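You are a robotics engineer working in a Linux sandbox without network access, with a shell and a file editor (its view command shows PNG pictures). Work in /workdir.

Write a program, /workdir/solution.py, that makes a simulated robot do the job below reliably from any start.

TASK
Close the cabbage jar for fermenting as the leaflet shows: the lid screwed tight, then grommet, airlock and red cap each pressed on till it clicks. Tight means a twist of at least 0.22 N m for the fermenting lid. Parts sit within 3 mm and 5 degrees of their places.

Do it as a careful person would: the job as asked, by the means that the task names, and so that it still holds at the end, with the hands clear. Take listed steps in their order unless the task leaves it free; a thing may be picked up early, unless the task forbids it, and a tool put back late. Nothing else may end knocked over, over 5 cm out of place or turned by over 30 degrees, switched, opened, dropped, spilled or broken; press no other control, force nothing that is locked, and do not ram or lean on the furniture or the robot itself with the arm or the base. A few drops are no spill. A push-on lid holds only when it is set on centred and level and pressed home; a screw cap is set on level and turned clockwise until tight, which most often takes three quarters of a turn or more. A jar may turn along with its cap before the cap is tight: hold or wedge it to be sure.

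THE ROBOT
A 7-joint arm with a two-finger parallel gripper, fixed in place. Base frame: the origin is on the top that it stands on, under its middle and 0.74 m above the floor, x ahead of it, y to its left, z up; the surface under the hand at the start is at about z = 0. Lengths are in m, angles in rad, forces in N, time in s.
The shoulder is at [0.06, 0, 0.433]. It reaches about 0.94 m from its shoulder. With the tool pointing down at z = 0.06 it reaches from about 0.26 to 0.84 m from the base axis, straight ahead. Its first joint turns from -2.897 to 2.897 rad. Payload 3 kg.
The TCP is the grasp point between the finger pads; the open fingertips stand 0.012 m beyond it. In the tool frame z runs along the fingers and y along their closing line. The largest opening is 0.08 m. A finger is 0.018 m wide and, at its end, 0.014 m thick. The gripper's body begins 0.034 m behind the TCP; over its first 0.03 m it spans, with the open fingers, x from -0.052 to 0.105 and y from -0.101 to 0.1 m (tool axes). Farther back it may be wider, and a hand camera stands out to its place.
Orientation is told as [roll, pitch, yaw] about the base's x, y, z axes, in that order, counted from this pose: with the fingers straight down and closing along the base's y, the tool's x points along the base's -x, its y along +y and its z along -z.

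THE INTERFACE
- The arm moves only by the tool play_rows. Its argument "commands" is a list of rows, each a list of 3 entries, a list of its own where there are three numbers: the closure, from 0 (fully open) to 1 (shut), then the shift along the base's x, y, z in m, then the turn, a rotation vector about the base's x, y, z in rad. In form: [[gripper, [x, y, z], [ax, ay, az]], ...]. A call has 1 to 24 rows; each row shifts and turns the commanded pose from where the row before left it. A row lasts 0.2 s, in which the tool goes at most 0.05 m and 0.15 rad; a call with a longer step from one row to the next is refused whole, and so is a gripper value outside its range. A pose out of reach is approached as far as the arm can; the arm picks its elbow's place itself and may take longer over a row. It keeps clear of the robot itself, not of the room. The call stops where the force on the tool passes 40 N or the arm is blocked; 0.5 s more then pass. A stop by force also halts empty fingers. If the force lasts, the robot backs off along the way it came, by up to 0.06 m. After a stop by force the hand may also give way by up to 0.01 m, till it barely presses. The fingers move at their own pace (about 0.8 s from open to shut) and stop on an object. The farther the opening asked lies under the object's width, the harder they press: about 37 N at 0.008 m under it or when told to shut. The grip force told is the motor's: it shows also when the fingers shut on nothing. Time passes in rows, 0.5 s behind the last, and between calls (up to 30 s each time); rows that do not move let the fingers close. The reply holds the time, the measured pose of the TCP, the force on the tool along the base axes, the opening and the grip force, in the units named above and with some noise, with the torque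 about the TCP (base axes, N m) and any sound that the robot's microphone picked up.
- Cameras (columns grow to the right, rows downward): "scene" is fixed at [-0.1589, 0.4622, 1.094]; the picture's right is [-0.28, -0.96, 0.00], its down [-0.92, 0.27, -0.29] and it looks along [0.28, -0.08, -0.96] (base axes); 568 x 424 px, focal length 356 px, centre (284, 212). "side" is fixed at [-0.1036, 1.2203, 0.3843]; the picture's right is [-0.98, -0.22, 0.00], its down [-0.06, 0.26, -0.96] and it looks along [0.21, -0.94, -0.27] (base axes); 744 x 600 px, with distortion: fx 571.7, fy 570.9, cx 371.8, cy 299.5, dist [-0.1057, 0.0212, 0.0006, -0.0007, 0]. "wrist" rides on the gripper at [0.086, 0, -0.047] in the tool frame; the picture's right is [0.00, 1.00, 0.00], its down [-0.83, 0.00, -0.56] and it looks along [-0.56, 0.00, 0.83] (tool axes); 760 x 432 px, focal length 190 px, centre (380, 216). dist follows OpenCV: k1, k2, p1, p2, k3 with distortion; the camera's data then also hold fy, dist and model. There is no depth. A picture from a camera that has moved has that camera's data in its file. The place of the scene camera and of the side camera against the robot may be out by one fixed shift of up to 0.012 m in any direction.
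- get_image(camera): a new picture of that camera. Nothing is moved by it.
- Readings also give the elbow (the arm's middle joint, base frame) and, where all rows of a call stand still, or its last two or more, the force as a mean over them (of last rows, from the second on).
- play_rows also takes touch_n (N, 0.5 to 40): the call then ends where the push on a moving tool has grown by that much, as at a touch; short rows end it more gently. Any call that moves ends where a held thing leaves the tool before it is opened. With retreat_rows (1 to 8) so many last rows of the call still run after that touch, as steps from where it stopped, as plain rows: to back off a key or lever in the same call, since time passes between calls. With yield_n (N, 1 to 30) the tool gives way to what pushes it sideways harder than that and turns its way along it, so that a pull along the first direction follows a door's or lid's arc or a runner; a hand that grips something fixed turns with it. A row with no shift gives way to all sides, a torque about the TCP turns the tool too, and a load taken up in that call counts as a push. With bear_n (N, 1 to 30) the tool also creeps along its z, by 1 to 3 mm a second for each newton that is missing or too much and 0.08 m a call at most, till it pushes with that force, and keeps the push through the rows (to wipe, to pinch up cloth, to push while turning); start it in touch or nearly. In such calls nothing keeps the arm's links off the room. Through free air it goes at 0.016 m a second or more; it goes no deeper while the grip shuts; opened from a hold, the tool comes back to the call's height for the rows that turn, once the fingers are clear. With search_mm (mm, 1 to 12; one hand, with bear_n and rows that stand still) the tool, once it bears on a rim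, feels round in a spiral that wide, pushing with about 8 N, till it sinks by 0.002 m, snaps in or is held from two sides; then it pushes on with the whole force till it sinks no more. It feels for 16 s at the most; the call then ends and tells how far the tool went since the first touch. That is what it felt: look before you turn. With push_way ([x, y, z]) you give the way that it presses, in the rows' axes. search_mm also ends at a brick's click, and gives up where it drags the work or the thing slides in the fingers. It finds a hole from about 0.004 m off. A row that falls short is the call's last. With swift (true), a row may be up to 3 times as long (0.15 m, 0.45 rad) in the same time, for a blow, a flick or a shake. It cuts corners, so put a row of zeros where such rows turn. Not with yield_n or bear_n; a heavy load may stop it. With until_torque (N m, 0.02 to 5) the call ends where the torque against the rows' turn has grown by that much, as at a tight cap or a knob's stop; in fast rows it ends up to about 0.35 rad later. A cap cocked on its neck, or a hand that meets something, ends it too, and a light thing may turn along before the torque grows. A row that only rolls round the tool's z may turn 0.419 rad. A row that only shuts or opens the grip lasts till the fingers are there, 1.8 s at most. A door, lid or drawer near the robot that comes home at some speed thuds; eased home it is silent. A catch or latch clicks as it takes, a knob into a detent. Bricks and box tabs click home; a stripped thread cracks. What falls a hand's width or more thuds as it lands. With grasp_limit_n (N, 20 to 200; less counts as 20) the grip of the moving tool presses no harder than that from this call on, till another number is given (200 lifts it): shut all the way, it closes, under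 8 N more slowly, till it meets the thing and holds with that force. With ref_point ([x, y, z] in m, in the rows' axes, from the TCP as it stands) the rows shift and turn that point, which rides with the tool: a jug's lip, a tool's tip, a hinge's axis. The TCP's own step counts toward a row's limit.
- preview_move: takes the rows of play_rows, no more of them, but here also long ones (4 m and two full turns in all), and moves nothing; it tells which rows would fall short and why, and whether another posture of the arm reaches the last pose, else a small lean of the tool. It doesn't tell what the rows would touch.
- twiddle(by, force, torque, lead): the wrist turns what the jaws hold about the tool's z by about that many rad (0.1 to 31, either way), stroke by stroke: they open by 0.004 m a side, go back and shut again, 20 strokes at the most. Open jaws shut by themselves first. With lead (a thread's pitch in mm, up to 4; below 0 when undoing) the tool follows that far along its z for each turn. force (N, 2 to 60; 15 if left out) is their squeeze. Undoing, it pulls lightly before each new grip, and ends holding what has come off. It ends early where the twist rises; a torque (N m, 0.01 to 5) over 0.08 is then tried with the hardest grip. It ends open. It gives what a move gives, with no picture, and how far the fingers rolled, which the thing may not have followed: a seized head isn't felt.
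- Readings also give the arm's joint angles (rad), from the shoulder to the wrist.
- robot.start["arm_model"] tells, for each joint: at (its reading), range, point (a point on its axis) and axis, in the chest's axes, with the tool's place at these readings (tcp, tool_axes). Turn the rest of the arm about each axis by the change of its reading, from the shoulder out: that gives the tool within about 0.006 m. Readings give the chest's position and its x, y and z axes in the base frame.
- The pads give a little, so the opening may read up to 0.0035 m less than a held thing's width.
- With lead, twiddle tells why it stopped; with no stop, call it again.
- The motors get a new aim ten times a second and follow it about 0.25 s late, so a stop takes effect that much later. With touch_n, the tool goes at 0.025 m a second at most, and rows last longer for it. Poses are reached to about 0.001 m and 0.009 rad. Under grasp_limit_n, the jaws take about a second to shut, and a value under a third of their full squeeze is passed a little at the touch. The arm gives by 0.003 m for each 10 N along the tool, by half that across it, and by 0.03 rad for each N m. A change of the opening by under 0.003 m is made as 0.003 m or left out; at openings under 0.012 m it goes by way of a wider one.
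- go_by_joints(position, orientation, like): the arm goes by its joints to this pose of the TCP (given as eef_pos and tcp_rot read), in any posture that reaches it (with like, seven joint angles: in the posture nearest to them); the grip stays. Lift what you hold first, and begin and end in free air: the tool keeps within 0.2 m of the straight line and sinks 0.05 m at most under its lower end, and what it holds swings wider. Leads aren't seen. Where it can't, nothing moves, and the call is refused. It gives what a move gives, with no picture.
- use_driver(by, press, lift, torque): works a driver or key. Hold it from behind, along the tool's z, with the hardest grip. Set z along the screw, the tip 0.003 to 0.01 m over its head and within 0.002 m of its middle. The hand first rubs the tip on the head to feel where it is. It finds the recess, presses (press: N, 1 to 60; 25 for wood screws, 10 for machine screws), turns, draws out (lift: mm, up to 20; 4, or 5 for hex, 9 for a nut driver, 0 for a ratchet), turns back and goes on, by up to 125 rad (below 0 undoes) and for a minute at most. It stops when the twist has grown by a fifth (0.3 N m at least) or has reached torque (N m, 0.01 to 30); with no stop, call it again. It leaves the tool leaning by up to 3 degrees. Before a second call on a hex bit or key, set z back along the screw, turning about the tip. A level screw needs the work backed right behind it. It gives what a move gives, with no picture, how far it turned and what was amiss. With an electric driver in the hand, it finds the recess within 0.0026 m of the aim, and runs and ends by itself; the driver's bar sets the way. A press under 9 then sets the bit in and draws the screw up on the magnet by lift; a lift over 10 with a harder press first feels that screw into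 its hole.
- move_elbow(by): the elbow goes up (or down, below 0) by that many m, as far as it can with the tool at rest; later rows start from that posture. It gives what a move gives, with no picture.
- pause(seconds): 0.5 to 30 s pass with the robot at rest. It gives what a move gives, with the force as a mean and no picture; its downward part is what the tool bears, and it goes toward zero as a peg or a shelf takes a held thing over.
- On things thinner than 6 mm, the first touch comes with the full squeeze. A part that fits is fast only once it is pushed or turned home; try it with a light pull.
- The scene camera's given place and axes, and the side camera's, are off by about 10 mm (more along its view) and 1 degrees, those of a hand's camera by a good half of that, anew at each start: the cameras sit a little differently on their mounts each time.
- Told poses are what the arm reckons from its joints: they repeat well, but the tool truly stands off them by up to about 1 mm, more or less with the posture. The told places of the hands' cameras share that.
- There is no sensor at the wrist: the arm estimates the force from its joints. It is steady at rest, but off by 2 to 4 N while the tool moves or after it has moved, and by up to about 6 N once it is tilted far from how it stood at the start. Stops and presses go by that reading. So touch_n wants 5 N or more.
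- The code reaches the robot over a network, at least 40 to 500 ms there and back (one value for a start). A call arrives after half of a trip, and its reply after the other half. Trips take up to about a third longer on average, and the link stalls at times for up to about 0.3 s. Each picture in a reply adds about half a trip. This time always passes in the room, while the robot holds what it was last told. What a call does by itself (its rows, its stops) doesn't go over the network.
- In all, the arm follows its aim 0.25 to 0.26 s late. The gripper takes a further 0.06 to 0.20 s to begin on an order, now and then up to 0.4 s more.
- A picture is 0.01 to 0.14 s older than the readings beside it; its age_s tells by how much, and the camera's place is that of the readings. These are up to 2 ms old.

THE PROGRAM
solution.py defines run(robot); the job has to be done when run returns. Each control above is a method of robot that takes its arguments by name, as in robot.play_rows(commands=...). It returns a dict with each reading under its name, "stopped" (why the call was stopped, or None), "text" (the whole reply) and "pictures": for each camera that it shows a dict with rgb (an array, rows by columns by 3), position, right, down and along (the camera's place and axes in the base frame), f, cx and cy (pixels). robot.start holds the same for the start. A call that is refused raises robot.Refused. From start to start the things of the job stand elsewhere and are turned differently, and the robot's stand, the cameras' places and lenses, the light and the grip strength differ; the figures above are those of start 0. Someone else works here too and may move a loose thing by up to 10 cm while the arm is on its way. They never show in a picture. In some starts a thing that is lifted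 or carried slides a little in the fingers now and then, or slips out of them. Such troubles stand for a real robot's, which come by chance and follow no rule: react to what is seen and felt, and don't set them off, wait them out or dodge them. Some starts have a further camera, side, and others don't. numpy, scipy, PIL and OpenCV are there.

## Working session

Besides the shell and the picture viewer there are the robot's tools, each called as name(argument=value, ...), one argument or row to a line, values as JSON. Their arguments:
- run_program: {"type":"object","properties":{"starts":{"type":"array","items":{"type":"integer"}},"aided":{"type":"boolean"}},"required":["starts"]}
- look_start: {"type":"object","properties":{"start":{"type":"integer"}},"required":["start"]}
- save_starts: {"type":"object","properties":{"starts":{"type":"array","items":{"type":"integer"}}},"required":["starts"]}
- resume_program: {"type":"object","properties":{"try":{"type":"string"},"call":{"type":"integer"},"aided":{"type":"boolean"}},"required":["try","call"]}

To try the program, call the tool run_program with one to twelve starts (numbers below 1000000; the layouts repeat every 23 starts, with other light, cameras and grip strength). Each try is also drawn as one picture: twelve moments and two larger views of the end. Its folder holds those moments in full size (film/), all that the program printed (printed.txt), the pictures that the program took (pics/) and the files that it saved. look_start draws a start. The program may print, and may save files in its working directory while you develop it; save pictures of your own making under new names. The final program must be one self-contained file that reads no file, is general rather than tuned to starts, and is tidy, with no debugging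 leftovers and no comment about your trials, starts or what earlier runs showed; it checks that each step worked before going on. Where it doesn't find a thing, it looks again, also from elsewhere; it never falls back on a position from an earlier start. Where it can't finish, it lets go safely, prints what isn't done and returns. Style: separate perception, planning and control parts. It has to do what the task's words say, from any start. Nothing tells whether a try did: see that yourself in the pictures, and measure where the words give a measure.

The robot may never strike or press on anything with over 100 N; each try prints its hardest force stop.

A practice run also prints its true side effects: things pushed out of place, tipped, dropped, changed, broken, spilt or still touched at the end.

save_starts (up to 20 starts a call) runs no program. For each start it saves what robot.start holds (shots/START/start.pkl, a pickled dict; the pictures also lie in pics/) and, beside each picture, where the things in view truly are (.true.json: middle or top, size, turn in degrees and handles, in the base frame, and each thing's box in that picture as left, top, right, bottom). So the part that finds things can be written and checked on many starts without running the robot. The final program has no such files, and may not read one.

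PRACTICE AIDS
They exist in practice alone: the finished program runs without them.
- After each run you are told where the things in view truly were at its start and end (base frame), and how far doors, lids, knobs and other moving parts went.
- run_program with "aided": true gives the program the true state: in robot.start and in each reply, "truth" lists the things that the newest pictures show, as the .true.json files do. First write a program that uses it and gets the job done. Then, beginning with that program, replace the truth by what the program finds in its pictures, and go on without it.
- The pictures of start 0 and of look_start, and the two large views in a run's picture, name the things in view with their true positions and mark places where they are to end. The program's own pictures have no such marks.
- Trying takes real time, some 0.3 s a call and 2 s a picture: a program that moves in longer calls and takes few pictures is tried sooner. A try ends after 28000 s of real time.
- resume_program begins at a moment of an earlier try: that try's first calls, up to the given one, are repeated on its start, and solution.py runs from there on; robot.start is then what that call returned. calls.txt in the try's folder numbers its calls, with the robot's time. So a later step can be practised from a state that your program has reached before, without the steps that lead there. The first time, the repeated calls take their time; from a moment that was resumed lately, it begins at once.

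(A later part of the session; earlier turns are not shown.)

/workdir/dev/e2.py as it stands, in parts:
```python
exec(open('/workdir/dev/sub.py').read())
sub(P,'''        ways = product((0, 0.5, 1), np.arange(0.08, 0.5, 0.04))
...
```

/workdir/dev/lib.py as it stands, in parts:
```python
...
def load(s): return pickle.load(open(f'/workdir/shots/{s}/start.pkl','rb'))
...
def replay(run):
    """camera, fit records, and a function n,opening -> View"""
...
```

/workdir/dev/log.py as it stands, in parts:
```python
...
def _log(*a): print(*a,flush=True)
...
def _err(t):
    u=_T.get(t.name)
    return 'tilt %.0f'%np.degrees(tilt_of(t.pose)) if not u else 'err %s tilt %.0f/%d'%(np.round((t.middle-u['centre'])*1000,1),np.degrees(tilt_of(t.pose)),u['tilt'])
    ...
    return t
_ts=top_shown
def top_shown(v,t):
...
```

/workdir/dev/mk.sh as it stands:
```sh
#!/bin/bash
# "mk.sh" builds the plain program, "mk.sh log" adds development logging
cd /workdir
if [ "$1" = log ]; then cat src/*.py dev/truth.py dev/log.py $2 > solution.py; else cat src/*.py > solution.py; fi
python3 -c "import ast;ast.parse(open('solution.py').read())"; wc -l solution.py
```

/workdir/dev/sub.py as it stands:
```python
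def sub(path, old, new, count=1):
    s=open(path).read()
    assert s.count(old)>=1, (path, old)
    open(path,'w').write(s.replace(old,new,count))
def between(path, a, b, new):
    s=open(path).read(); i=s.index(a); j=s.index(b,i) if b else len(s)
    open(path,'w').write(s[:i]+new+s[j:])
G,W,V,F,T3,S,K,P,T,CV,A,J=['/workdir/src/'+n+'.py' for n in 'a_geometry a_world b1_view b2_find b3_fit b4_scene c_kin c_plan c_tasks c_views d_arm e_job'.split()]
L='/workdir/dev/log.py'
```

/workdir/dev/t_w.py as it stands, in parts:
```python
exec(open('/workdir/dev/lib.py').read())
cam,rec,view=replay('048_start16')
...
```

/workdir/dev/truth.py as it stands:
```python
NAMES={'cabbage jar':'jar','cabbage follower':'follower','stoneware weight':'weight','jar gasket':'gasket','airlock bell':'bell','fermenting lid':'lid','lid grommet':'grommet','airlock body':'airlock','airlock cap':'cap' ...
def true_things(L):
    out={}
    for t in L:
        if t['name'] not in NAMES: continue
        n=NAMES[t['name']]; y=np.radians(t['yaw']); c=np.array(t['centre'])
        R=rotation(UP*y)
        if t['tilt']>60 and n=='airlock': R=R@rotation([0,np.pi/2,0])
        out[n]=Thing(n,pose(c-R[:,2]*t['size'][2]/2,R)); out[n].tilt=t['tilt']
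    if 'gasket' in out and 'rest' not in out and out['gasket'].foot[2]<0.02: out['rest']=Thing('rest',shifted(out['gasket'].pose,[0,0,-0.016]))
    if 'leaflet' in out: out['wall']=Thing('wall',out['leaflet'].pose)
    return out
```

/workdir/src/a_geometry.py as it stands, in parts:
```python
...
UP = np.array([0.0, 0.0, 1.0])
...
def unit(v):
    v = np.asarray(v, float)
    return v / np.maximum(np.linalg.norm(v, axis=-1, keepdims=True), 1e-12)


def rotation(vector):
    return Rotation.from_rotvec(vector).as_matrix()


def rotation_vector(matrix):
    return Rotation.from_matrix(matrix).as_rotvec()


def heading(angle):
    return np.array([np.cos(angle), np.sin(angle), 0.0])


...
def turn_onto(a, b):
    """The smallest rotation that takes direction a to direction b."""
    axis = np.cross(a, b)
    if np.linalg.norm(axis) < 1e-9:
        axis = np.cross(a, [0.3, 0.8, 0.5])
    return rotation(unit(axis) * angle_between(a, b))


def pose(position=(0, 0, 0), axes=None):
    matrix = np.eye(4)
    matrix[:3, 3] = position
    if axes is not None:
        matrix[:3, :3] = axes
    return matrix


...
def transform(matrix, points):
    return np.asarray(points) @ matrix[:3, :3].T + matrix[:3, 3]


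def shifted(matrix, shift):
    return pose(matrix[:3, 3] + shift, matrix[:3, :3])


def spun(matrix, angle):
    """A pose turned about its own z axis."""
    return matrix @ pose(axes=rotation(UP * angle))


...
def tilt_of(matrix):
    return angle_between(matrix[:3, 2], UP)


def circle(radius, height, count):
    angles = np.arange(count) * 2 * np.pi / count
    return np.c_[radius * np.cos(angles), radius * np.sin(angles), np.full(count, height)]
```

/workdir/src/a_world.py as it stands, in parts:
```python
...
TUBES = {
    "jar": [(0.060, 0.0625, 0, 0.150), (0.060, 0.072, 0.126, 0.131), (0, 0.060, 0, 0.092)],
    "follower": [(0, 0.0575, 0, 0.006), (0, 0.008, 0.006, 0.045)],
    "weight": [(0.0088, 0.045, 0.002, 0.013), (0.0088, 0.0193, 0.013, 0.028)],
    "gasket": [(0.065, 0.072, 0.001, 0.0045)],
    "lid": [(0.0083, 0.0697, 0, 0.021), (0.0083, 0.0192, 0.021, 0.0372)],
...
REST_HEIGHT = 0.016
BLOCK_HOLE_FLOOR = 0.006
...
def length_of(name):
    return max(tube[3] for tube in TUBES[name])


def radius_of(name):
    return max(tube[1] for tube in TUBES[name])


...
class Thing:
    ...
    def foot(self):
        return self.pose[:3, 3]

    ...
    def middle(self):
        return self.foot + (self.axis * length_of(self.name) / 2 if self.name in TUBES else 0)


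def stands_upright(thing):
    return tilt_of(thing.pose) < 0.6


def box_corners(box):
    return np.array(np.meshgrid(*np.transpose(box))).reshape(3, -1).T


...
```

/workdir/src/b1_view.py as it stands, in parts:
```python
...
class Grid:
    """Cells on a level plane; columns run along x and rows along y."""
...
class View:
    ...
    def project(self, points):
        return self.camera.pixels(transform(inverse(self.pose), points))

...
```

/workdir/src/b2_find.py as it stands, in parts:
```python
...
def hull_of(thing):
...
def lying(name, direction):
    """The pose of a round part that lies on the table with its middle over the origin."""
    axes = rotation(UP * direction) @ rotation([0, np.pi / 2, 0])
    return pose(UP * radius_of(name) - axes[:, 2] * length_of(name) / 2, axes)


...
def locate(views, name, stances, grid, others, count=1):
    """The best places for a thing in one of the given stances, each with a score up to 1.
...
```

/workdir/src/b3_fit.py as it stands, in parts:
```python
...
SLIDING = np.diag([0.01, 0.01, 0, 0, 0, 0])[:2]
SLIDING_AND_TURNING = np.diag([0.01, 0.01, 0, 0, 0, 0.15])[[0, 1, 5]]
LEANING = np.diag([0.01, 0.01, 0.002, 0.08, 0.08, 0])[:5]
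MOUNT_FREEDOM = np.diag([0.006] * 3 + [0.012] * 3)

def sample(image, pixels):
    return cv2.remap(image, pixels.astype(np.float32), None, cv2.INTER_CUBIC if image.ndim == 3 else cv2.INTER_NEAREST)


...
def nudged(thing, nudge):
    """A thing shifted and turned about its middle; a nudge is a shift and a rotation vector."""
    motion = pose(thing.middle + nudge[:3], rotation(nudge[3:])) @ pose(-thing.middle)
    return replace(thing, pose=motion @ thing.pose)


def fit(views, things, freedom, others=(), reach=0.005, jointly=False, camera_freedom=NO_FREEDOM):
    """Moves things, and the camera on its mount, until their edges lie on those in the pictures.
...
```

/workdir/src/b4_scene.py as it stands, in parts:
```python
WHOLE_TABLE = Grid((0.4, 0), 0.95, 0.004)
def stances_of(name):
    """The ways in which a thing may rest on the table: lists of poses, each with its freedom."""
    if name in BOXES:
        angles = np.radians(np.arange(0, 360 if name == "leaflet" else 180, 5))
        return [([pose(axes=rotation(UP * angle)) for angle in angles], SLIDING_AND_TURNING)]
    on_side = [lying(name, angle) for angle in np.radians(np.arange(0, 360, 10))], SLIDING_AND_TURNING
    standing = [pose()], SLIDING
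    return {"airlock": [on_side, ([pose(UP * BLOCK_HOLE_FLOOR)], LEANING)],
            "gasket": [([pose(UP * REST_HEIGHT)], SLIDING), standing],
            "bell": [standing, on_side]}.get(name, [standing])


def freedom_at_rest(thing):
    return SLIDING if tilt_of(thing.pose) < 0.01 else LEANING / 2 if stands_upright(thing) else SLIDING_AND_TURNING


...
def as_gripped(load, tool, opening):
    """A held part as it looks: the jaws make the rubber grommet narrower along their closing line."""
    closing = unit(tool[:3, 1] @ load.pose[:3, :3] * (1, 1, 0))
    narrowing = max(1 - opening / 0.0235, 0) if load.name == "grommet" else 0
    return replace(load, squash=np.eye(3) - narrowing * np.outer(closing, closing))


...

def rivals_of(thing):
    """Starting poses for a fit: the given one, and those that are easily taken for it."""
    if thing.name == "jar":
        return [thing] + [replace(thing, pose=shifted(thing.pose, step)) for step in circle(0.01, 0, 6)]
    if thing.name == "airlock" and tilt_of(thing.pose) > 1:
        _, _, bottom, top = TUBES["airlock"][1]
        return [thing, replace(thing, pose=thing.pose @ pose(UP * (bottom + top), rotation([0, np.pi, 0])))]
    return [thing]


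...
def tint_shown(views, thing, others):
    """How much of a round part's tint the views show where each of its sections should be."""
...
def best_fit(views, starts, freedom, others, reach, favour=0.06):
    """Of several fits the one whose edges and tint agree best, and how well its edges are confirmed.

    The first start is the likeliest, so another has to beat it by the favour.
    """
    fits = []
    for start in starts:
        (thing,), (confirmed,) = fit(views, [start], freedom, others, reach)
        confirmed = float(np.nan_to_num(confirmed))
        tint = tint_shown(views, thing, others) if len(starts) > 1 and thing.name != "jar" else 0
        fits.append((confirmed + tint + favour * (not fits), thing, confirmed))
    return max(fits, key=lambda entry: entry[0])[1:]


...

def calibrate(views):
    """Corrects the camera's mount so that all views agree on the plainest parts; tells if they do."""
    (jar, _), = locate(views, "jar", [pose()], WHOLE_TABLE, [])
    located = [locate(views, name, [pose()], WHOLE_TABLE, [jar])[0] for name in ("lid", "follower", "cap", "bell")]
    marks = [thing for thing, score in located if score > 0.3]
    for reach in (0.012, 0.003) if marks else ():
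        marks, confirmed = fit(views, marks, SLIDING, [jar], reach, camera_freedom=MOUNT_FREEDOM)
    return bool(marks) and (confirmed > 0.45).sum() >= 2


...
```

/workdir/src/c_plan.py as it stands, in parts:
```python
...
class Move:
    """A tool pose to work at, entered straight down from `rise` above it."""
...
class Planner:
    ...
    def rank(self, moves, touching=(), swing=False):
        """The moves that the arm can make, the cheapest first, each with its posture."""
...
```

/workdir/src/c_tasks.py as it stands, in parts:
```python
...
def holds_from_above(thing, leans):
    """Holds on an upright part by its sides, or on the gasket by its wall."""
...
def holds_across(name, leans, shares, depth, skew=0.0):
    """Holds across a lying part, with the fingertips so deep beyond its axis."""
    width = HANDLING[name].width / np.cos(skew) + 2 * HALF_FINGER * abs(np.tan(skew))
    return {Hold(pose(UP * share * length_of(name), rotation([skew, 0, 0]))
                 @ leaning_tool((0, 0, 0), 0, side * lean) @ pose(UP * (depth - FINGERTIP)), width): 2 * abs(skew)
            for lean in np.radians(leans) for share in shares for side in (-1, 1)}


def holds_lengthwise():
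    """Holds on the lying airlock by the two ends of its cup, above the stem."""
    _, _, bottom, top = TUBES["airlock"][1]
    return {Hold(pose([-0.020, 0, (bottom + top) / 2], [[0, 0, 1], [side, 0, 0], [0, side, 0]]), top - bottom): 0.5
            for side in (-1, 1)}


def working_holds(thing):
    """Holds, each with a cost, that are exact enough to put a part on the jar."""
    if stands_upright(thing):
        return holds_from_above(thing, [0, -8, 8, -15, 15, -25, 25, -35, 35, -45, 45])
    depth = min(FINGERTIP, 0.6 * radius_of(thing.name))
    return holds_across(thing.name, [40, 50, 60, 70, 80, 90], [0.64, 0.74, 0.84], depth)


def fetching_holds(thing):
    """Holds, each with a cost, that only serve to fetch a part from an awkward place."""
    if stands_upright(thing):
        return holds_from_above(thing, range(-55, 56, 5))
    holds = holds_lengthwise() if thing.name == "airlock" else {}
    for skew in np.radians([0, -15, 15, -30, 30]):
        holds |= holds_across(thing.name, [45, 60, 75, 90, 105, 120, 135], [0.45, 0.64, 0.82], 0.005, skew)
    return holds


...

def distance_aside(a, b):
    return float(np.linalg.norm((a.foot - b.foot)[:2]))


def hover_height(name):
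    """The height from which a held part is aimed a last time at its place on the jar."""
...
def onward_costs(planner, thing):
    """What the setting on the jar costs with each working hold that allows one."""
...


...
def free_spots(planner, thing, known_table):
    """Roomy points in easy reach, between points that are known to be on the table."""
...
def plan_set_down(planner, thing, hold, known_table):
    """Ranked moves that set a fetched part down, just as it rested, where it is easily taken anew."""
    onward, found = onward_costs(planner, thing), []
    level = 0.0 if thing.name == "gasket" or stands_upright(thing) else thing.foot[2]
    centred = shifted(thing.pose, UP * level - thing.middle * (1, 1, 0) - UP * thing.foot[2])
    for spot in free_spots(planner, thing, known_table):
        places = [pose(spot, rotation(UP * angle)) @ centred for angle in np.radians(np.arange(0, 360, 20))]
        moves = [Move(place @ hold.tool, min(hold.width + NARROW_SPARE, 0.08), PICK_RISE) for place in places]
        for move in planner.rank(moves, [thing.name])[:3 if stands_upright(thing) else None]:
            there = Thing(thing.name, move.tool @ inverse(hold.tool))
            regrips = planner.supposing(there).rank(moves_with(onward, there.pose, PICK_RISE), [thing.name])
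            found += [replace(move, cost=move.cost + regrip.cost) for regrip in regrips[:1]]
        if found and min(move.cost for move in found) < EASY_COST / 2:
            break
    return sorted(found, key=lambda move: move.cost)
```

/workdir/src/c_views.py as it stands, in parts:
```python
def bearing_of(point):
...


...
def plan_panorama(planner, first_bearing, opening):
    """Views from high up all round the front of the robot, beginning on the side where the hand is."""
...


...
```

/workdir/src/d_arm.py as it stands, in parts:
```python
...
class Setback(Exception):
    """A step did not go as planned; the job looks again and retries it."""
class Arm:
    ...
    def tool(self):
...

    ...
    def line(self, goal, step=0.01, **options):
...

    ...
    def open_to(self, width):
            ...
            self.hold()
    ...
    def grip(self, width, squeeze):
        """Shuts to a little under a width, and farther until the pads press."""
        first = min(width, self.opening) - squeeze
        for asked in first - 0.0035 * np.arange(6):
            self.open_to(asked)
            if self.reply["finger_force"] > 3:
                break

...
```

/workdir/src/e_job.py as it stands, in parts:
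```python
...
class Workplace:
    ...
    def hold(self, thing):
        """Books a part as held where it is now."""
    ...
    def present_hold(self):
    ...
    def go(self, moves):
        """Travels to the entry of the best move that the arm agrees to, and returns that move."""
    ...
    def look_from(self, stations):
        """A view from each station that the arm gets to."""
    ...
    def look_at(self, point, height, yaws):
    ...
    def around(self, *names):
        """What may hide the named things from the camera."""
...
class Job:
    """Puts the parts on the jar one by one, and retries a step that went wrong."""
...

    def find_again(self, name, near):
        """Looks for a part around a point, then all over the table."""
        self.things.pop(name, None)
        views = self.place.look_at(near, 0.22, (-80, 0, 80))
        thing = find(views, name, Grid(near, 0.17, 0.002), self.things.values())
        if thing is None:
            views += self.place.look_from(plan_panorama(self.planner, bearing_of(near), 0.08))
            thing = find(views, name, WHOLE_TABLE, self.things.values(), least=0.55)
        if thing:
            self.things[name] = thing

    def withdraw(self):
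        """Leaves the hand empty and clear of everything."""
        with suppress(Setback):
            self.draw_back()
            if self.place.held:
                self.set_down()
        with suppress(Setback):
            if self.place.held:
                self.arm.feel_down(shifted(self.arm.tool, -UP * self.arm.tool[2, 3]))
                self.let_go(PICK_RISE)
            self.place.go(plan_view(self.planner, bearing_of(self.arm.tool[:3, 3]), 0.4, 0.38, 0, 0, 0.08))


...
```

View /workdir/dev/v.png

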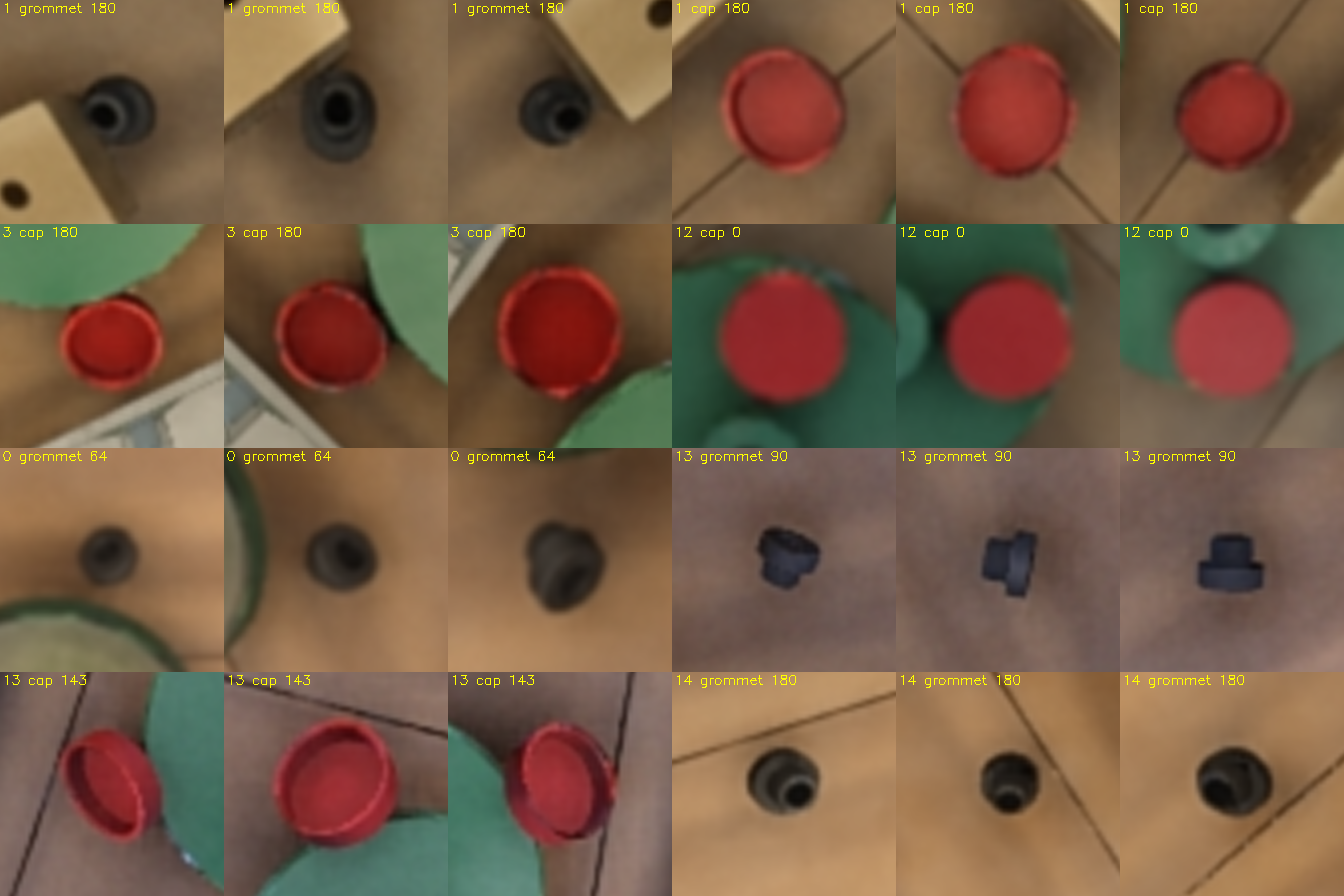

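```bash
cd /workdir; cat > /tmp/e7.py <<'EOF'
exec(open('/workdir/dev/sub.py').read())
sub(W,'return tilt_of(thing.pose) < 0.6','return tilt_of(thing.pose) < 0.9')
sub(T3,'LEANING = np.diag([0.01, 0.01, 0.002, 0.08, 0.08, 0])[:5]\n','''LEANING = np.diag([0.01, 0.01, 0.002, 0.08, 0.08, 0.08])
TUMBLING = np.diag([0.01, 0.01, 0.01, 0.3, 0.3, 0.3])
''')
sub(S,'''    return SLIDING if tilt_of(thing.pose) < 0.01 else LEANING / 2 if stands_upright(thing) else SLIDING_AND_TURNING
''','''    tilt = tilt_of(thing.pose)
    return SLIDING if tilt < 0.01 else SLIDING_AND_TURNING if abs(tilt - np.pi / 2) < 0.01 else LEANING / 2
''')
sub(S,'''        _, _, bottom, top = TUBES["airlock"][1]
        return [thing, replace(thing, pose=thing.pose @ pose(UP * (bottom + top), rotation([0, np.pi, 0])))]
''','''        return [thing, end_for_end(thing)]
''')
sub(S,'''def rivals_of(thing):''','''def end_for_end(thing):
    """A round part turned over, with its top section where that was."""
    _, _, bottom, top = TUBES[thing.name][-1]
    return replace(thing, pose=thing.pose @ pose(UP * (bottom + top), rotation([0, np.pi, 0])))


def rivals_of(thing):''')
sub(S,'''def calibrate(views):''','''def unevenness(views, thing):
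    """How much the brightness varies over a part's top end: little where that is closed, a middling value if unseen."""
    disc = np.vstack([circle(share * radius_of(thing.name), length_of(thing.name), 16) for share in (0.3, 0.6, 0.8)])
    spreads = []
    for view in views:
        pixels = view.project(transform(thing.pose, disc))[None]
        if unit(view.eye - thing.middle) @ thing.axis > 0.4 and sample(view.beside_gripper, pixels).all():
            spreads.append(np.log(sample(view.rgb, pixels).mean(2) + 12).std())
    return np.mean(spreads) if spreads else 0.05


def find_fallen(views, name, grid, others):
    """A part in any pose, on the table or on other things, or None."""
    others = [other for other in others if other.name != "wall"]
    covers = [other for other in others if other.name == "leaflet"]
    stances = stances_of(name)[0][0] if name == "airlock" else [pose()]
    lifts = [0, 0.012, 0.024, 0.036, 0.155, 0.170]
    places = [place for lift in lifts
              for place in locate(views, name, [shifted(stance, UP * lift) for stance in stances], grid, covers, 2)]
    places.sort(key=lambda place: -place[1])
    tilts = (0.4,) if radius_of(name) > 0.04 else (0.5, 1.1, 1.6, 2.1, np.pi)
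    tried, found = [], []
    for rough, score in places:
        if score > max(0.15, 0.5 * places[0][1]) and all(distance_aside(rough, other) > 0.03 for other in tried):
            tried.append(rough)
            turns = [turn for tilt in tilts for turn in circle(tilt, 0, int(np.ceil(7 * np.sin(tilt))))]
            if name == "airlock":
                starts = rivals_of(rough) + [nudged(rough, np.r_[0, 0, 0, turn]) for turn in circle(0.4, 0, 4)]
            else:
                starts = [rough] + [nudged(rough, np.r_[0, 0, 0, turn]) for turn in turns]
            thing, confirmed = best_fit(views, starts, TUMBLING, others, 0.008, favour=0.03)
            found.append((confirmed, thing, score))
    return found


def calibrate(views):''')
EOF
python3 /tmp/e7.py; cat > /tmp/ff.py <<'EOF'
exec(open('/workdir/dev/lib.py').read())
np.set_printoptions(precision=0,suppress=True,linewidth=200)
for s in map(int,sys.argv[1:]):
    cam,rec,view=replay(f'052_start{s}')
    for d in pickle.load(open(f'runs/052_start{s}/drops.pkl','rb')):
        u=d['truth']; name=d['name']
        if not u or u['centre'][2]<0: continue
        V=[view(n,0.08) for n in d['views']]; others=[Thing(k,p) for k,p in d['things'].items() if k[-1]!='_']
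        t0=time.time(); F=find_fallen(V,name,Grid(d['near'],0.17,0.002),others)
        print(s,name,'z%.0f'%(u['centre'][2]*1000),u['tilt'],'|',' ; '.join('c%.2f s%.2f t%.2f %s %.0f°'%(c,sc,tint_shown(V,t,others),(t.middle-u['centre'])*1000,np.degrees(tilt_of(t.pose)))+(' u%.3f/%.3f'%(unevenness(V,t),unevenness(V,end_for_end(t))) if name in('cap','bell') else '') for c,t,sc in F),'%.0fs'%(time.time()-t0),flush=True)
EOF
(python3 /tmp/ff.py 0 1 3 7 > /tmp/a1.txt &  python3 /tmp/ff.py 12 13 14 > /tmp/a2.txt; wait); cat /tmp/a1.txt /tmp/a2.txt | tr -s ' '
```

```text
0 grommet z10 64 | c0.64 s0.59 t0.92 [ 1. -1. -5.] 33° 5s
0 follower z23 0 | c0.65 s0.91 t0.96 [ 1. -0. 0.] 0° 1s
0 cap z37 30 | c0.86 s0.86 t0.94 [-0. -0. -0.] 29° u0.012/0.050 4s
0 weight z14 0 | c0.44 s0.70 t0.85 [1. 2. 1.] 8° 2s
0 gasket z2 0 | c0.84 s0.83 t0.95 [-1. -0. 1.] 0° 1s
0 lid z19 0 | c0.61 s0.83 t0.95 [ 1. 1. -2.] 0° 1s
1 grommet z9 180 | c0.69 s0.68 t0.92 [ 3. 1. -8.] 22° 5s
1 follower z23 0 | c0.76 s0.95 t0.99 [1. 1. 0.] 0° ; c0.11 s0.51 t0.10 [ -23. -186. 5.] 10° 2s
1 cap z6 180 | c0.70 s0.86 t0.98 [ 0. 2. -1.] 11° u0.131/0.050 4s
1 weight z41 44 | c0.28 s0.46 t0.74 [ 2. -5. -6.] 32° 2s
1 airlock z18 90 | c0.77 s0.73 t0.96 [ 1. 0. -0.] 90° ; c0.24 s0.59 t0.78 [167. 191. 155.] 113° ; c0.13 s0.37 t0.93 [157. 163. 168.] 73° 3s
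1 gasket z2 0 | c0.89 s0.90 t0.96 [1. 0. 1.] 0° 1s
1 lid z19 0 | c0.66 s0.82 t0.80 [ 1. 1. -1.] 2° 1s
3 grommet z9 180 | c0.76 s0.54 t0.80 [ 1. 1. -12.] 20° 5s
3 follower z38 16 | c0.60 s0.82 t0.93 [ 0. -0. -1.] 16° 1s
3 cap z6 180 | c0.86 s0.78 t0.82 [ 0. -1. -0.] 5° u0.086/0.050 4s
3 bell z10 89 | c0.90 s0.62 t0.97 [ 0. -0. 2.] 85° u0.298/0.050 3s
7 grommet z9 180 | c0.76 s0.64 t0.95 [ -1. 1. -10.] 8° ; c0.33 s0.44 t0.41 [ 83. -59. 185.] 30° 9s
7 follower z41 20 | c0.61 s0.87 t0.99 [0. 0. 1.] 20° ; c0.58 s0.45 t0.50 [ 163. -162. 11.] 37° 2s
7 cap z9 99 | 0s
7 bell z10 89 | c0.90 s0.61 t0.98 [-1. 0. 2.] 96° u0.097/0.050 3s
12 follower z36 15 | c0.61 s0.92 t0.95 [0. 0. 1.] 15° 1s
12 cap z28 0 | c0.82 s0.92 t0.98 [-0. -0. 0.] 4° u0.015/0.050 4s
12 bell z32 90 | c0.76 s0.63 t0.95 [-0. -0. 1.] 95° u0.050/0.050 ; c0.26 s0.40 t0.47 [-29. -51. 140.] 117° u0.050/0.076 8s
13 grommet z12 90 | c0.78 s0.55 t0.83 [ 1. -0. 1.] 88° 5s
13 follower z23 0 | c0.79 s0.85 t0.88 [0. 1. 0.] 0° 1s
13 cap z18 143 | c0.83 s0.79 t0.93 [0. 0. 1.] 36° u0.190/0.050 4s
13 bell z40 0 | c0.91 s0.86 t0.98 [ 0. 1. -1.] 1° u0.029/0.050 4s
13 weight z14 0 | c0.68 s0.63 t0.86 [ 1. 1. -1.] 2° 2s
13 airlock z40 90 | c0.89 s0.70 t0.67 [1. 0. 0.] 90° 2s
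13 gasket z2 0 | c0.93 s0.86 t0.95 [-0. 0. 1.] 0° 1s
14 grommet z9 180 | c0.76 s0.56 t0.87 [2. 1. 1.] 166° 5s
14 follower z23 0 | c0.76 s0.88 t0.97 [ 1. 0. -0.] 0° 1s
14 cap z38 32 | c0.92 s0.88 t0.97 [ 1. -0. 1.] 148° u0.050/0.011 4s
14 bell z10 90 | c0.83 s0.67 t0.97 [1. 0. 2.] 84° u0.050/0.065 4s
14 weight z14 0 | c0.61 s0.70 t0.85 [ 2. 1. -1.] 2° 2s
14 airlock z32 90 | c0.91 s0.87 t0.99 [ 1. -0. 0.] 90° ; c0.27 s0.49 t0.82 [ 23. 279. 139.] 118° 3s
14 gasket z2 0 | c0.87 s0.83 t0.87 [1. 0. 1.] 0° 1s
```

```bash
cd /workdir; cat > /tmp/e8.py <<'EOF'
exec(open('/workdir/dev/sub.py').read())
between(S,'def unevenness','def calibrate','''def unevenness(views, thing):
    """How much the brightness varies over a part's top end: little if that is closed, a middling value if unseen."""
    disc = np.vstack([circle(share * radius_of(thing.name), length_of(thing.name), 16) for share in (0.3, 0.6, 0.8)])
    spreads = []
    for view in views:
        pixels = view.project(transform(thing.pose, disc))[None]
        if unit(view.eye - thing.middle) @ thing.axis > 0.4 and sample(view.beside_gripper, pixels).all():
            spreads.append(np.log(sample(view.rgb, pixels).mean(2) + 12).std())
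    return np.mean(spreads) if spreads else 0.05


def tumbles_of(thing):
    """Starting poses for a fit that cover all the ways in which a part may have landed."""
    if thing.name == "airlock":
        return rivals_of(thing) + [nudged(thing, np.r_[0, 0, 0, turn]) for turn in circle(0.4, 0, 4)]
    tilts = (0.4, 0.8) if radius_of(thing.name) > 0.04 else (0.5, 1.1, 1.6, 2.1, np.pi)
    turns = [turn for tilt in tilts for turn in circle(tilt, 0, int(np.ceil(8 * np.sin(tilt))))]
    return [thing] + [nudged(thing, np.r_[0, 0, 0, turn]) for turn in turns]


def levelled(views, thing, confirmed, others):
    """A fitted part as it would stand or lie flat on the table, unless that suits the views clearly less."""
    axis = max((UP, -UP, unit(thing.axis * (1, 1, 0))), key=lambda axis: axis @ thing.axis)
    flat = nudged(thing, np.r_[0, 0, 0, rotation_vector(turn_onto(thing.axis, axis))])
    height = radius_of(thing.name) if axis[2] == 0 else length_of(thing.name) / 2
    flat = nudged(flat, np.r_[0, 0, height - flat.middle[2], 0, 0, 0])
    (flat,), (flat_confirmed,) = fit(views, [flat], freedom_at_rest(flat), others, 0.004)
    return flat if flat_confirmed > confirmed - 0.08 and abs(height - thing.middle[2]) < 0.005 else thing


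def find_fallen(views, name, grid, others):
    """A part in any pose, on the table or on top of other things, or None."""
    others = [other for other in others if other.name not in (name, "wall")]
    covers = [other for other in others if other.name == "leaflet"]
    stances = stances_of(name)[0][0] if name == "airlock" else [pose()]
    places = [place for lift in (0, 0.012, 0.024, 0.036, 0.155, 0.170)
              for place in locate(views, name, [shifted(stance, UP * lift) for stance in stances], grid, covers, 2)]
    places.sort(key=lambda place: -place[1])
    tried = []
    for rough, score in places:
        if score > max(0.15, 0.5 * places[0][1]) and all(distance_aside(rough, other) > 0.03 for other in tried):
            tried.append(rough)
            thing, confirmed = best_fit(views, tumbles_of(rough), TUMBLING, others, 0.008, favour=0.03)
            if confirmed > 0.35 and confirmed + score + tint_shown(views, thing, others) > 1.7:
                if name in ("cap", "bell"):
                    thing = min(thing, end_for_end(thing), key=lambda choice: unevenness(views, choice))
                return levelled(views, thing, confirmed, others)
    return None


''')
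sub(S,'''        fits.append((confirmed + tint + favour * (not fits), thing, confirmed))''','''        sunk = max(-hull_of(thing)[:, 2].min() - 0.003, 0)
        fits.append((confirmed + tint - 50 * sunk + favour * (not fits), thing, confirmed))''')
sub(S,'''    tilt = tilt_of(thing.pose)
    return SLIDING if tilt < 0.01 else SLIDING_AND_TURNING if abs(tilt - np.pi / 2) < 0.01 else LEANING / 2
''','''    steepness = abs(thing.axis[2])
    return SLIDING if steepness > 0.9999 else SLIDING_AND_TURNING if steepness < 0.01 else LEANING / 2
''')
sub(S,'''    on_side = [lying(name, angle) for angle in np.radians(np.arange(0, 360, 10))], SLIDING_AND_TURNING
    standing = [pose()], SLIDING
    return {"airlock": [on_side, ([pose(UP * BLOCK_HOLE_FLOOR)], LEANING)],
            "gasket": [([pose(UP * REST_HEIGHT)], SLIDING), standing],
            "bell": [standing, on_side]}.get(name, [standing])
''','''    on_side = [lying(name, angle) for angle in np.radians(np.arange(0, 360, 10))], SLIDING_AND_TURNING
    standing = [pose()], SLIDING
    return {"airlock": [on_side, ([pose(UP * BLOCK_HOLE_FLOOR)], LEANING)],
            "gasket": [([pose(UP * REST_HEIGHT)], SLIDING), standing]}.get(name, [standing])
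''')
sub(S,'''if load.name == "grommet" else 0''','''if load.name == "grommet" and tool[:3, 2] @ load.axis < 0 else 0''')
sub(S,'''"""A held part as it looks: the jaws make the rubber grommet narrower along their closing line."""''','''"""A held part as it looks: jaws on its flange make the rubber grommet narrower along their closing line."""''')
sub(T,'''def distance_aside(a, b):
    return float(np.linalg.norm((a.foot - b.foot)[:2]))


''','')
sub(W,'''def box_corners(box):''','''def distance_aside(a, b):
    return float(np.linalg.norm((a.middle - b.middle)[:2]))


def box_corners(box):''')
sub(T,'''    if stands_upright(thing):
        return holds_from_above(thing, [0,''','''    if stands_upright(thing) or thing.name not in ("airlock", "bell"):
        return holds_from_above(thing, [0,''')
sub(T,'''    holds = holds_lengthwise() if thing.name == "airlock" else {}
''','''    if tilt_of(thing.pose) > 2.1:
        return holds_across(thing.name, range(120, 151, 5), [0], 0.006)
    holds = holds_lengthwise() if thing.name == "airlock" else {}
''')
sub(T,'''    """Ranked moves that set a fetched part down, just as it rested, where it is easily taken anew."""
    onward, found = onward_costs(planner, thing), []
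    level = 0.0 if thing.name == "gasket" or stands_upright(thing) else thing.foot[2]
    centred = shifted(thing.pose, UP * level - thing.middle * (1, 1, 0) - UP * thing.foot[2])
''','''    """Ranked moves that set a fetched part down where it is easily taken anew: upright if it stood, else lying."""
    x, y, _ = hold.tool[:3, 2]
    centred = pose() if stands_upright(thing) else spun(lying(thing.name, 0), -np.arctan2(y, x))
    thing = Thing(thing.name, centred)
    onward, found = onward_costs(planner, thing), []
''')
sub(A,'''            self.open_to(asked)
            if self.reply''','''            with suppress(Setback):  # rubber that gives way is reported as lost
                self.open_to(asked)
                self.hold(2)
            if self.reply''')
between(J,'    def find_again(self, name, near):','    def withdraw','''    def find_again(self, name, near):
        """Looks for a part from above and then from close by, first around a point and then wherever it may be."""
        self.things.pop(name, None)
        for spot in self.likely_spots(name, near):
            views = self.place.look_at(spot, max(spot[2] + 0.1, 0.22), (-80, 0, 80))
            rough = find_fallen(views, name, Grid(spot, 0.17, 0.002), self.things.values())
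            if rough:
                self.things[name] = rough
                views = self.place.look_at(rough.middle, rough.middle[2] + radius_of(name) + 0.05, (-80, 0, 80))
                grid = Grid(rough.middle, length_of(name) + radius_of(name) + 0.02, 0.001)
                self.things[name] = find_fallen(views, name, grid, self.things.values()) or rough
                return

    def likely_spots(self, name, near):
        yield near
        views = self.place.look_from(plan_panorama(self.planner, bearing_of(near), 0.08))
        for thing, _ in locate(views, name, stances_of(name)[-1 if name == "gasket" else 0][0], WHOLE_TABLE,
                               self.place.around(), 3):
            yield thing.middle

''')
sub(L,'''_ts=top_shown''','''_ff=find_fallen
def find_fallen(views,name,*a):
    _n.append(1); t=_ff(views,name,*a); _n.pop()
    _log('  pic',_n[0],'fallen',name,t and (np.round(t.middle,3),_err(t)))
    return t
_ts=top_shown''')
EOF
python3 /tmp/e8.py; cat > /tmp/ff.py <<'EOF'
exec(open('/workdir/dev/lib.py').read())
np.set_printoptions(precision=0,suppress=True,linewidth=200)
for s in map(int,sys.argv[1:]):
    cam,rec,view=replay(f'052_start{s}'); o=[]
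    for d in pickle.load(open(f'runs/052_start{s}/drops.pkl','rb')):
        u=d['truth']; name=d['name']
        if not u or u['centre'][2]<0: continue
        V=[view(n,0.08) for n in d['views']]; others=[Thing(k,p) for k,p in d['things'].items() if k[-1]!='_']
        t=find_fallen(V,name,Grid(d['near'],0.17,0.002),others)
        o.append('%s z%.0f %d° -> %s'%(name,u['centre'][2]*1000,u['tilt'],t and '%.0fmm %.0f°'%(np.linalg.norm(t.middle-u['centre'])*1000,np.degrees(tilt_of(t.pose)))))
    print(s,' | '.join(o),flush=True)
EOF
(python3 /tmp/ff.py 0 1 3 7 > /tmp/a1.txt &  python3 /tmp/ff.py 12 13 14 > /tmp/a2.txt; wait); cat /tmp/a1.txt /tmp/a2.txt | tr -s ' '
```

```text
0 grommet z10 64° -> 5mm 0° | follower z23 0° -> 1mm 0° | cap z37 30° -> 0mm 29° | weight z14 0° -> 2mm 0° | gasket z2 0° -> 1mm 0° | lid z19 0° -> 1mm 0°
1 grommet z9 180° -> 0mm 180° | follower z23 0° -> 2mm 0° | cap z6 180° -> 1mm 180° | weight z41 44° -> 1mm 44° | airlock z18 90° -> 1mm 90° | gasket z2 0° -> 1mm 0° | lid z19 0° -> 1mm 0°
3 grommet z9 180° -> 1mm 180° | follower z38 16° -> 1mm 16° | cap z6 180° -> 1mm 180° | bell z10 89° -> 1mm 90°
7 grommet z9 180° -> 2mm 180° | follower z41 20° -> 1mm 20° | cap z9 99° -> None | bell z10 89° -> 3mm 85°
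12 follower z36 15° -> 1mm 15° | cap z28 0° -> 0mm 4° | bell z32 90° -> 1mm 95°
13 grommet z12 90° -> 1mm 90° | follower z23 0° -> 1mm 0° | cap z18 143° -> 1mm 143° | bell z40 0° -> 2mm 1° | weight z14 0° -> 1mm 0° | airlock z40 90° -> 1mm 90° | gasket z2 0° -> 1mm 0°
14 grommet z9 180° -> 2mm 166° | follower z23 0° -> 1mm 0° | cap z38 32° -> 0mm 32° | bell z10 90° -> 1mm 90° | weight z14 0° -> 1mm 0° | airlock z32 90° -> 1mm 90° | gasket z2 0° -> 1mm 0°
```

```bash
cd /workdir; python3 - <<'EOF'
exec(open('/workdir/dev/sub.py').read())
sub(S,'circle(tilt, 0, int(np.ceil(8 * np.sin(tilt))))','circle(tilt, 0, 1 + int(7.5 * np.sin(tilt)))')
EOF
cat > dev/probe_fall.py <<'EOF'
_take=Job.take; _dropped=set()
def _take2(job,name,grips):
    _take(job,name,grips); arm=job.arm
    if name in _dropped or name not in ('grommet','cap','bell','gasket','follower'): return
    _dropped.add(name); rng=np.random.default_rng(int(abs(arm.tool[0,3])*1e5)); big=name in ('follower','weight','gasket','lid')
    on=[t for n,t in job.things.items() if n in ('block','rest') and 0.33<np.hypot(*t.foot[:2])<0.72]
    if on and rng.uniform()<(0.8 if big else 0.3): spot=on[rng.integers(len(on))].foot*(1,1,0)+heading(rng.uniform(0,6.28))*rng.uniform(0.02,0.06)
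    else: spot=free_spots(job.planner,job.rested,job.place.known_table)[0]
    hold=job.place.present_hold(); L=job.rested
    base=pose(UP*(0.10 if big else 0.13),rotation(arm.tool[:3,1]*rng.uniform(0.3,0.6)*rng.choice([-1,1])*(0.3 if big else 1)))@shifted(L.pose,-L.middle)
    mv=job.planner.rank([Move((pose(spot,rotation(UP*a))@base)@hold.tool,0.08,0.0) for a in np.radians(np.arange(0,360,20))],[name])
    if not mv: return
    job.place.go(mv); arm.open_to(arm.opening+0.02); arm.hold(5)
    raise Setback('FORCED DROP')
Job.take=_take2
EOF
dev/mk.sh log dev/probe_fall.py; cat dev/sum.py
```

```text
1983 solution.py
import sys,glob,re
for d in sorted(glob.glob(f'/workdir/runs/{sys.argv[1]}_start*'),key=lambda x:int(x.split('start')[1])):
    t=open(d+'/printed.txt').read().splitlines()
    print(d.split('/')[-1], '|', ' | '.join(l.strip()[:70] for l in t if re.match(r'(\w+: |Stopped|The jar|Traceback|\w*Error|pics|reseat)',l) or 'REFUSED' in l or '40 N' in l or 'thud' in l or 'crack' in l or 'pop' in l))
```

run_program(
  starts=[1,3,13,18],
  aided=true,
)

```text
start 1: the program ran to its end; ended at 918 s after 508 calls; force stops 0; side effects: none; picture: runs/054_start1/film.png
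truly, at the start (base frame, m): cabbage jar middle [0.384, 0.254, 0.075], turned 30.0 degrees; cabbage follower middle [0.68, 0.282, 0.023], turned -153.0 degrees; stoneware weight middle [0.711, 0.521, 0.014], turned -83.0 degrees; jar gasket middle [0.768, 0.095, 0.018], turned -128.0 degrees; airlock bell middle [0.329, -0.219, 0.018], turned -61.0 degrees; fermenting lid middle [0.497, -0.05, 0.019], turned -173.0 degrees; lid grommet middle [0.3, -0.158, 0.009], turned 38.0 degrees; airlock body middle [0.575, 0.158, 0.018], turned -15.0 degrees; airlock cap middle [0.427, -0.173, 0.006], turned -139.0 degrees; sauerkraut leaflet middle [0.516, -0.338, 0.133], turned -137.0 degrees; airlock block middle [0.318, 0.021, 0.012], turned -135.0 degrees
truly, at the end (base frame, m): cabbage jar middle [0.381, 0.254, 0.075], turned 15.0 degrees; cabbage follower middle [0.382, 0.255, 0.115], turned 23.0 degrees; stoneware weight middle [0.382, 0.255, 0.111], turned -139.0 degrees; jar gasket middle [0.382, 0.255, 0.132], turned 62.0 degrees; airlock bell middle [0.329, -0.219, 0.018], turned -61.0 degrees; fermenting lid middle [0.381, 0.254, 0.153], turned 52.0 degrees; lid grommet middle [0.532, -0.095, 0.009], turned 54.0 degrees; airlock body middle [0.575, 0.158, 0.018], turned -15.0 degrees; airlock cap middle [0.427, -0.173, 0.006], turned -139.0 degrees; airlock block middle [0.318, 0.021, 0.012], turned -135.0 degrees; sauerkraut leaflet middle [0.516, -0.338, 0.133], turned -137.0 degrees
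67.0 [ 0.5306 -0.0919  0.244 ]
set_down t 870.1 [ 0.5298 -0.0919  0.294 ]
grommet: the arm finds no way there
recover grommet t 870.1 [ 0.5298 -0.0919  0.294 ]
set_down t 873.2 [ 0.5305 -0.0916  0.3441]
grommet: the arm finds no way there
Stopped: the grommet did not get to its place. Not done: grommet, airlock, bell, cap.
withdraw t 873.2 [ 0.5305 -0.0916  0.3441]
set_down t 876.3 [ 0.5307 -0.0921  0.3941]
   stop t 906.0 [0.5302, -0.092, 0.0231] [0.4, 0.7, 0.2] stopped in row 6: the force on the tool changed by as much as was aske
let_go t 906.0 [ 0.5302 -0.092   0.0231]
pics 78 calls 430
                                                                                                                                                                                                                                                                                                                                                                                                                                                                                                                                                                                                                                                                                                                                                                                                                                                                                                                                                                                                                                                                                                                                                                                                                                                                                                                                                                                                                                                                                                                                                                                                                                                                                                                                                                                                                                                                          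                                                                                                  .

start 3: the program ran to its end; ended at 1990 s after 1289 calls; force stops 0; side effects: none; picture: runs/054_start3/film.png
truly, at the start (base frame, m): cabbage jar middle [0.681, 0.118, 0.075], turned -72.0 degrees; cabbage follower middle [0.537, 0.405, 0.023], turned 116.0 degrees; stoneware weight middle [0.715, 0.531, 0.014], turned 38.0 degrees; jar gasket middle [0.774, 0.381, 0.018], turned -140.0 degrees; airlock bell middle [0.459, 0.191, 0.018], turned -114.0 degrees; fermenting lid middle [0.49, 0.021, 0.019], turned -134.0 degrees; lid grommet middle [0.446, 0.319, 0.009], turned -89.0 degrees; airlock body middle [0.195, 0.122, 0.018], turned -79.0 degrees; airlock cap middle [0.358, -0.115, 0.006], turned 122.0 degrees; airlock block middle [0.318, 0.092, 0.012], turned -135.0 degrees; sauerkraut leaflet middle [0.503, -0.266, 0.133], turned -138.0 degrees
truly, at the end (base frame, m): cabbage jar middle [0.681, 0.118, 0.075], turned -74.0 degrees; cabbage follower middle [0.681, 0.118, 0.115], turned -111.0 degrees; stoneware weight middle [0.68, 0.118, 0.111], turned 154.0 degrees; jar gasket middle [0.68, 0.118, 0.132], turned 67.0 degrees; airlock bell middle [0.42, 0.3, 0.01], turned 133.0 degrees; fermenting lid middle [0.681, 0.118, 0.153], turned -26.0 degrees; lid grommet middle [0.681, 0.118, 0.171], turned -57.0 degrees; airlock body middle [0.681, 0.118, 0.201], turned 138.0 degrees; airlock cap middle [0.358, -0.115, 0.006], turned 122.0 degrees; airlock block middle [0.318, 0.092, 0.012], turned -135.0 degrees
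as was aske
   stop t 1952.9 [0.6831, 0.1226, 0.2491] [-0.6, -4.0, 2.9] stopped in row 4: the force on the tool changed by as much as was aske
bell: it caught on an edge
Stopped: the bell did not get to its place. Not done: bell, cap.
withdraw t 1953.9 [0.6829 0.1226 0.2534]
set_down t 1956.6 [0.6828 0.1226 0.3037]
  pic 147 fit bell 1 conf 0.80 moved [-0.9 -0.6  0.9] err [0.4 0.1 0.3] tilt 90/90 w 0.0190
   stop t 1976.0 [0.423, 0.3032, 0.0164] [-0.2, -0.8, 2.2] stopped in row 10: the force on the tool changed by as much as was ask
let_go t 1976.0 [0.423  0.3032 0.0164]
pics 147 calls 1142
                                                                                                                                                                                                                                                                                                                                                                                                                                                                                                                                                                                                                                                                                                                                                                                                                                                                                                                                                                                                                                                                                                                                                                                                                                                                                                                                                                                                                                                                                                                                                                                                                                                                                                                                                                                                                                                                          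                                                                                                  .

start 13: the program ran to its end; ended at 1472 s after 929 calls; force stops 0; side effects: none; picture: runs/054_start13/film.png
truly, at the start (base frame, m): cabbage jar middle [0.509, -0.013, 0.075], turned 128.0 degrees; cabbage follower middle [0.369, 0.239, 0.023], turned -166.0 degrees; stoneware weight middle [0.585, 0.309, 0.014], turned -52.0 degrees; jar gasket middle [0.736, 0.075, 0.018], turned -111.0 degrees; airlock bell middle [0.378, -0.046, 0.018], turned -130.0 degrees; fermenting lid middle [0.375, -0.219, 0.019], turned -135.0 degrees; lid grommet middle [0.217, -0.312, 0.009], turned -16.0 degrees; airlock body middle [0.241, -0.048, 0.018], turned 49.0 degrees; airlock cap middle [0.23, -0.228, 0.006], turned -44.0 degrees
truly, at the end (base frame, m): cabbage jar middle [0.509, -0.013, 0.075], turned 125.0 degrees; cabbage follower middle [0.509, -0.014, 0.115], turned -136.0 degrees; stoneware weight middle [0.51, -0.014, 0.111], turned 141.0 degrees; jar gasket middle [0.509, -0.013, 0.132], turned -171.0 degrees; airlock bell middle [0.504, -0.015, 0.241], turned -103.0 degrees; fermenting lid middle [0.509, -0.013, 0.153], turned -64.0 degrees; lid grommet middle [0.509, -0.013, 0.171], turned 163.0 degrees; airlock body middle [0.509, -0.013, 0.201], turned -1.0 degrees; airlock cap middle [0.511, -0.015, 0.256], turned 173.0 degrees; airlock block middle [0.247, -0.12, 0.012], turned -135.0 degrees
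s no way there
recover cap t 1436.6 [ 0.5096 -0.0161  0.3106]
set_down t 1439.9 [ 0.5098 -0.0154  0.3599]
cap: the arm finds no way there
recover cap t 1439.9 [ 0.5098 -0.0154  0.3599]
set_down t 1442.9 [ 0.5094 -0.0156  0.4104]
cap: the arm finds no way there
Stopped: the cap did not get to its place. Not done: cap.
withdraw t 1442.9 [ 0.5094 -0.0156  0.4104]
set_down t 1446.0 [ 0.5094 -0.0158  0.4597]
   stop t 1462.9 [0.5105, -0.0155, 0.2554] [0.2, 2.3, 1.5] stopped in row 23: the force on the tool changed by as much as was ask
let_go t 1462.9 [ 0.5105 -0.0155  0.2554]
pics 116 calls 813
                                                                                                                                                                                                                                                                                                                                                                                                                                                                                                                                                                                                                                                                                                                                                                                                                                                                                                                                                                                                                                                                                                                                                                                                                                                                                                                                                                                                                                                                                                                                                                                                                                                                                                                                                                                                                                                                          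                                                                                                  .

start 18: the program ran to its end; ended at 1295 s after 787 calls; force stops 5, the hardest at 40 N; side effects: none; picture: runs/054_start18/film.png
truly, at the start (base frame, m): cabbage jar middle [0.353, -0.09, 0.075], turned 144.0 degrees; cabbage follower middle [0.565, 0.129, 0.023], turned -103.0 degrees; stoneware weight middle [0.473, 0.311, 0.014], turned -81.0 degrees; jar gasket middle [0.691, -0.084, 0.018], turned -166.0 degrees; airlock bell middle [0.028, -0.218, 0.018], turned -110.0 degrees; fermenting lid middle [0.281, -0.303, 0.019], turned 110.0 degrees; lid grommet middle [0.459, -0.227, 0.009], turned 1.0 degrees; airlock body middle [0.326, 0.128, 0.018], turned 148.0 degrees; airlock cap middle [0.067, -0.322, 0.006], turned -3.0 degrees; sauerkraut leaflet middle [0.399, -0.51, 0.133], turned -130.0 degrees; airlock block middle [0.177, -0.191, 0.012], turned -135.0 degrees
truly, at the end (base frame, m): cabbage jar middle [0.32, -0.089, 0.075], turned 96.0 degrees; cabbage follower middle [0.321, -0.089, 0.115], turned 174.0 degrees; stoneware weight middle [0.321, -0.09, 0.111], turned 170.0 degrees; jar gasket middle [0.322, -0.09, 0.132], turned -17.0 degrees; airlock bell middle [0.028, -0.218, 0.018], turned -110.0 degrees; fermenting lid middle [0.32, -0.089, 0.154], turned -35.0 degrees; lid grommet middle [0.459, -0.227, 0.009], turned 1.0 degrees; airlock body middle [0.326, 0.128, 0.018], turned 148.0 degrees; airlock cap middle [0.067, -0.322, 0.006], turned -3.0 degrees
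not in sight
recover lid t 1091.2 [0.5564 0.4246 0.2204]
find_again lid t 1095.0 [0.557  0.4244 0.2696]
  pic 141 fallen lid None
  pic 149 fallen lid None
  pic 152 fallen lid None
  pic 155 fallen lid None
lid: it is not in sight
recover lid t 1190.7 [0.5095 0.4801 0.2199]
find_again lid t 1194.5 [0.5093 0.4802 0.2692]
  pic 158 fallen lid None
  pic 166 fallen lid None
  pic 169 fallen lid None
  pic 172 fallen lid None
lid: it is not in sight
Stopped: the lid did not get to its place. Not done: lid, grommet, airlock, bell, cap.
withdraw t 1287.6 [0.6617 0.2287 0.2202]
pics 172 calls 614
                                                                                                                                                                                                                                                                                                                                                                                                                                                                                                                                                                                                                                                                                                                                                                                                                                                                                                                                                                                                                                                                                                                                                                                                                                                                                                                                                                                                                                                                                                                                                                                                                                                                                                                                                                                                                                                                          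                                                                                                  .
```

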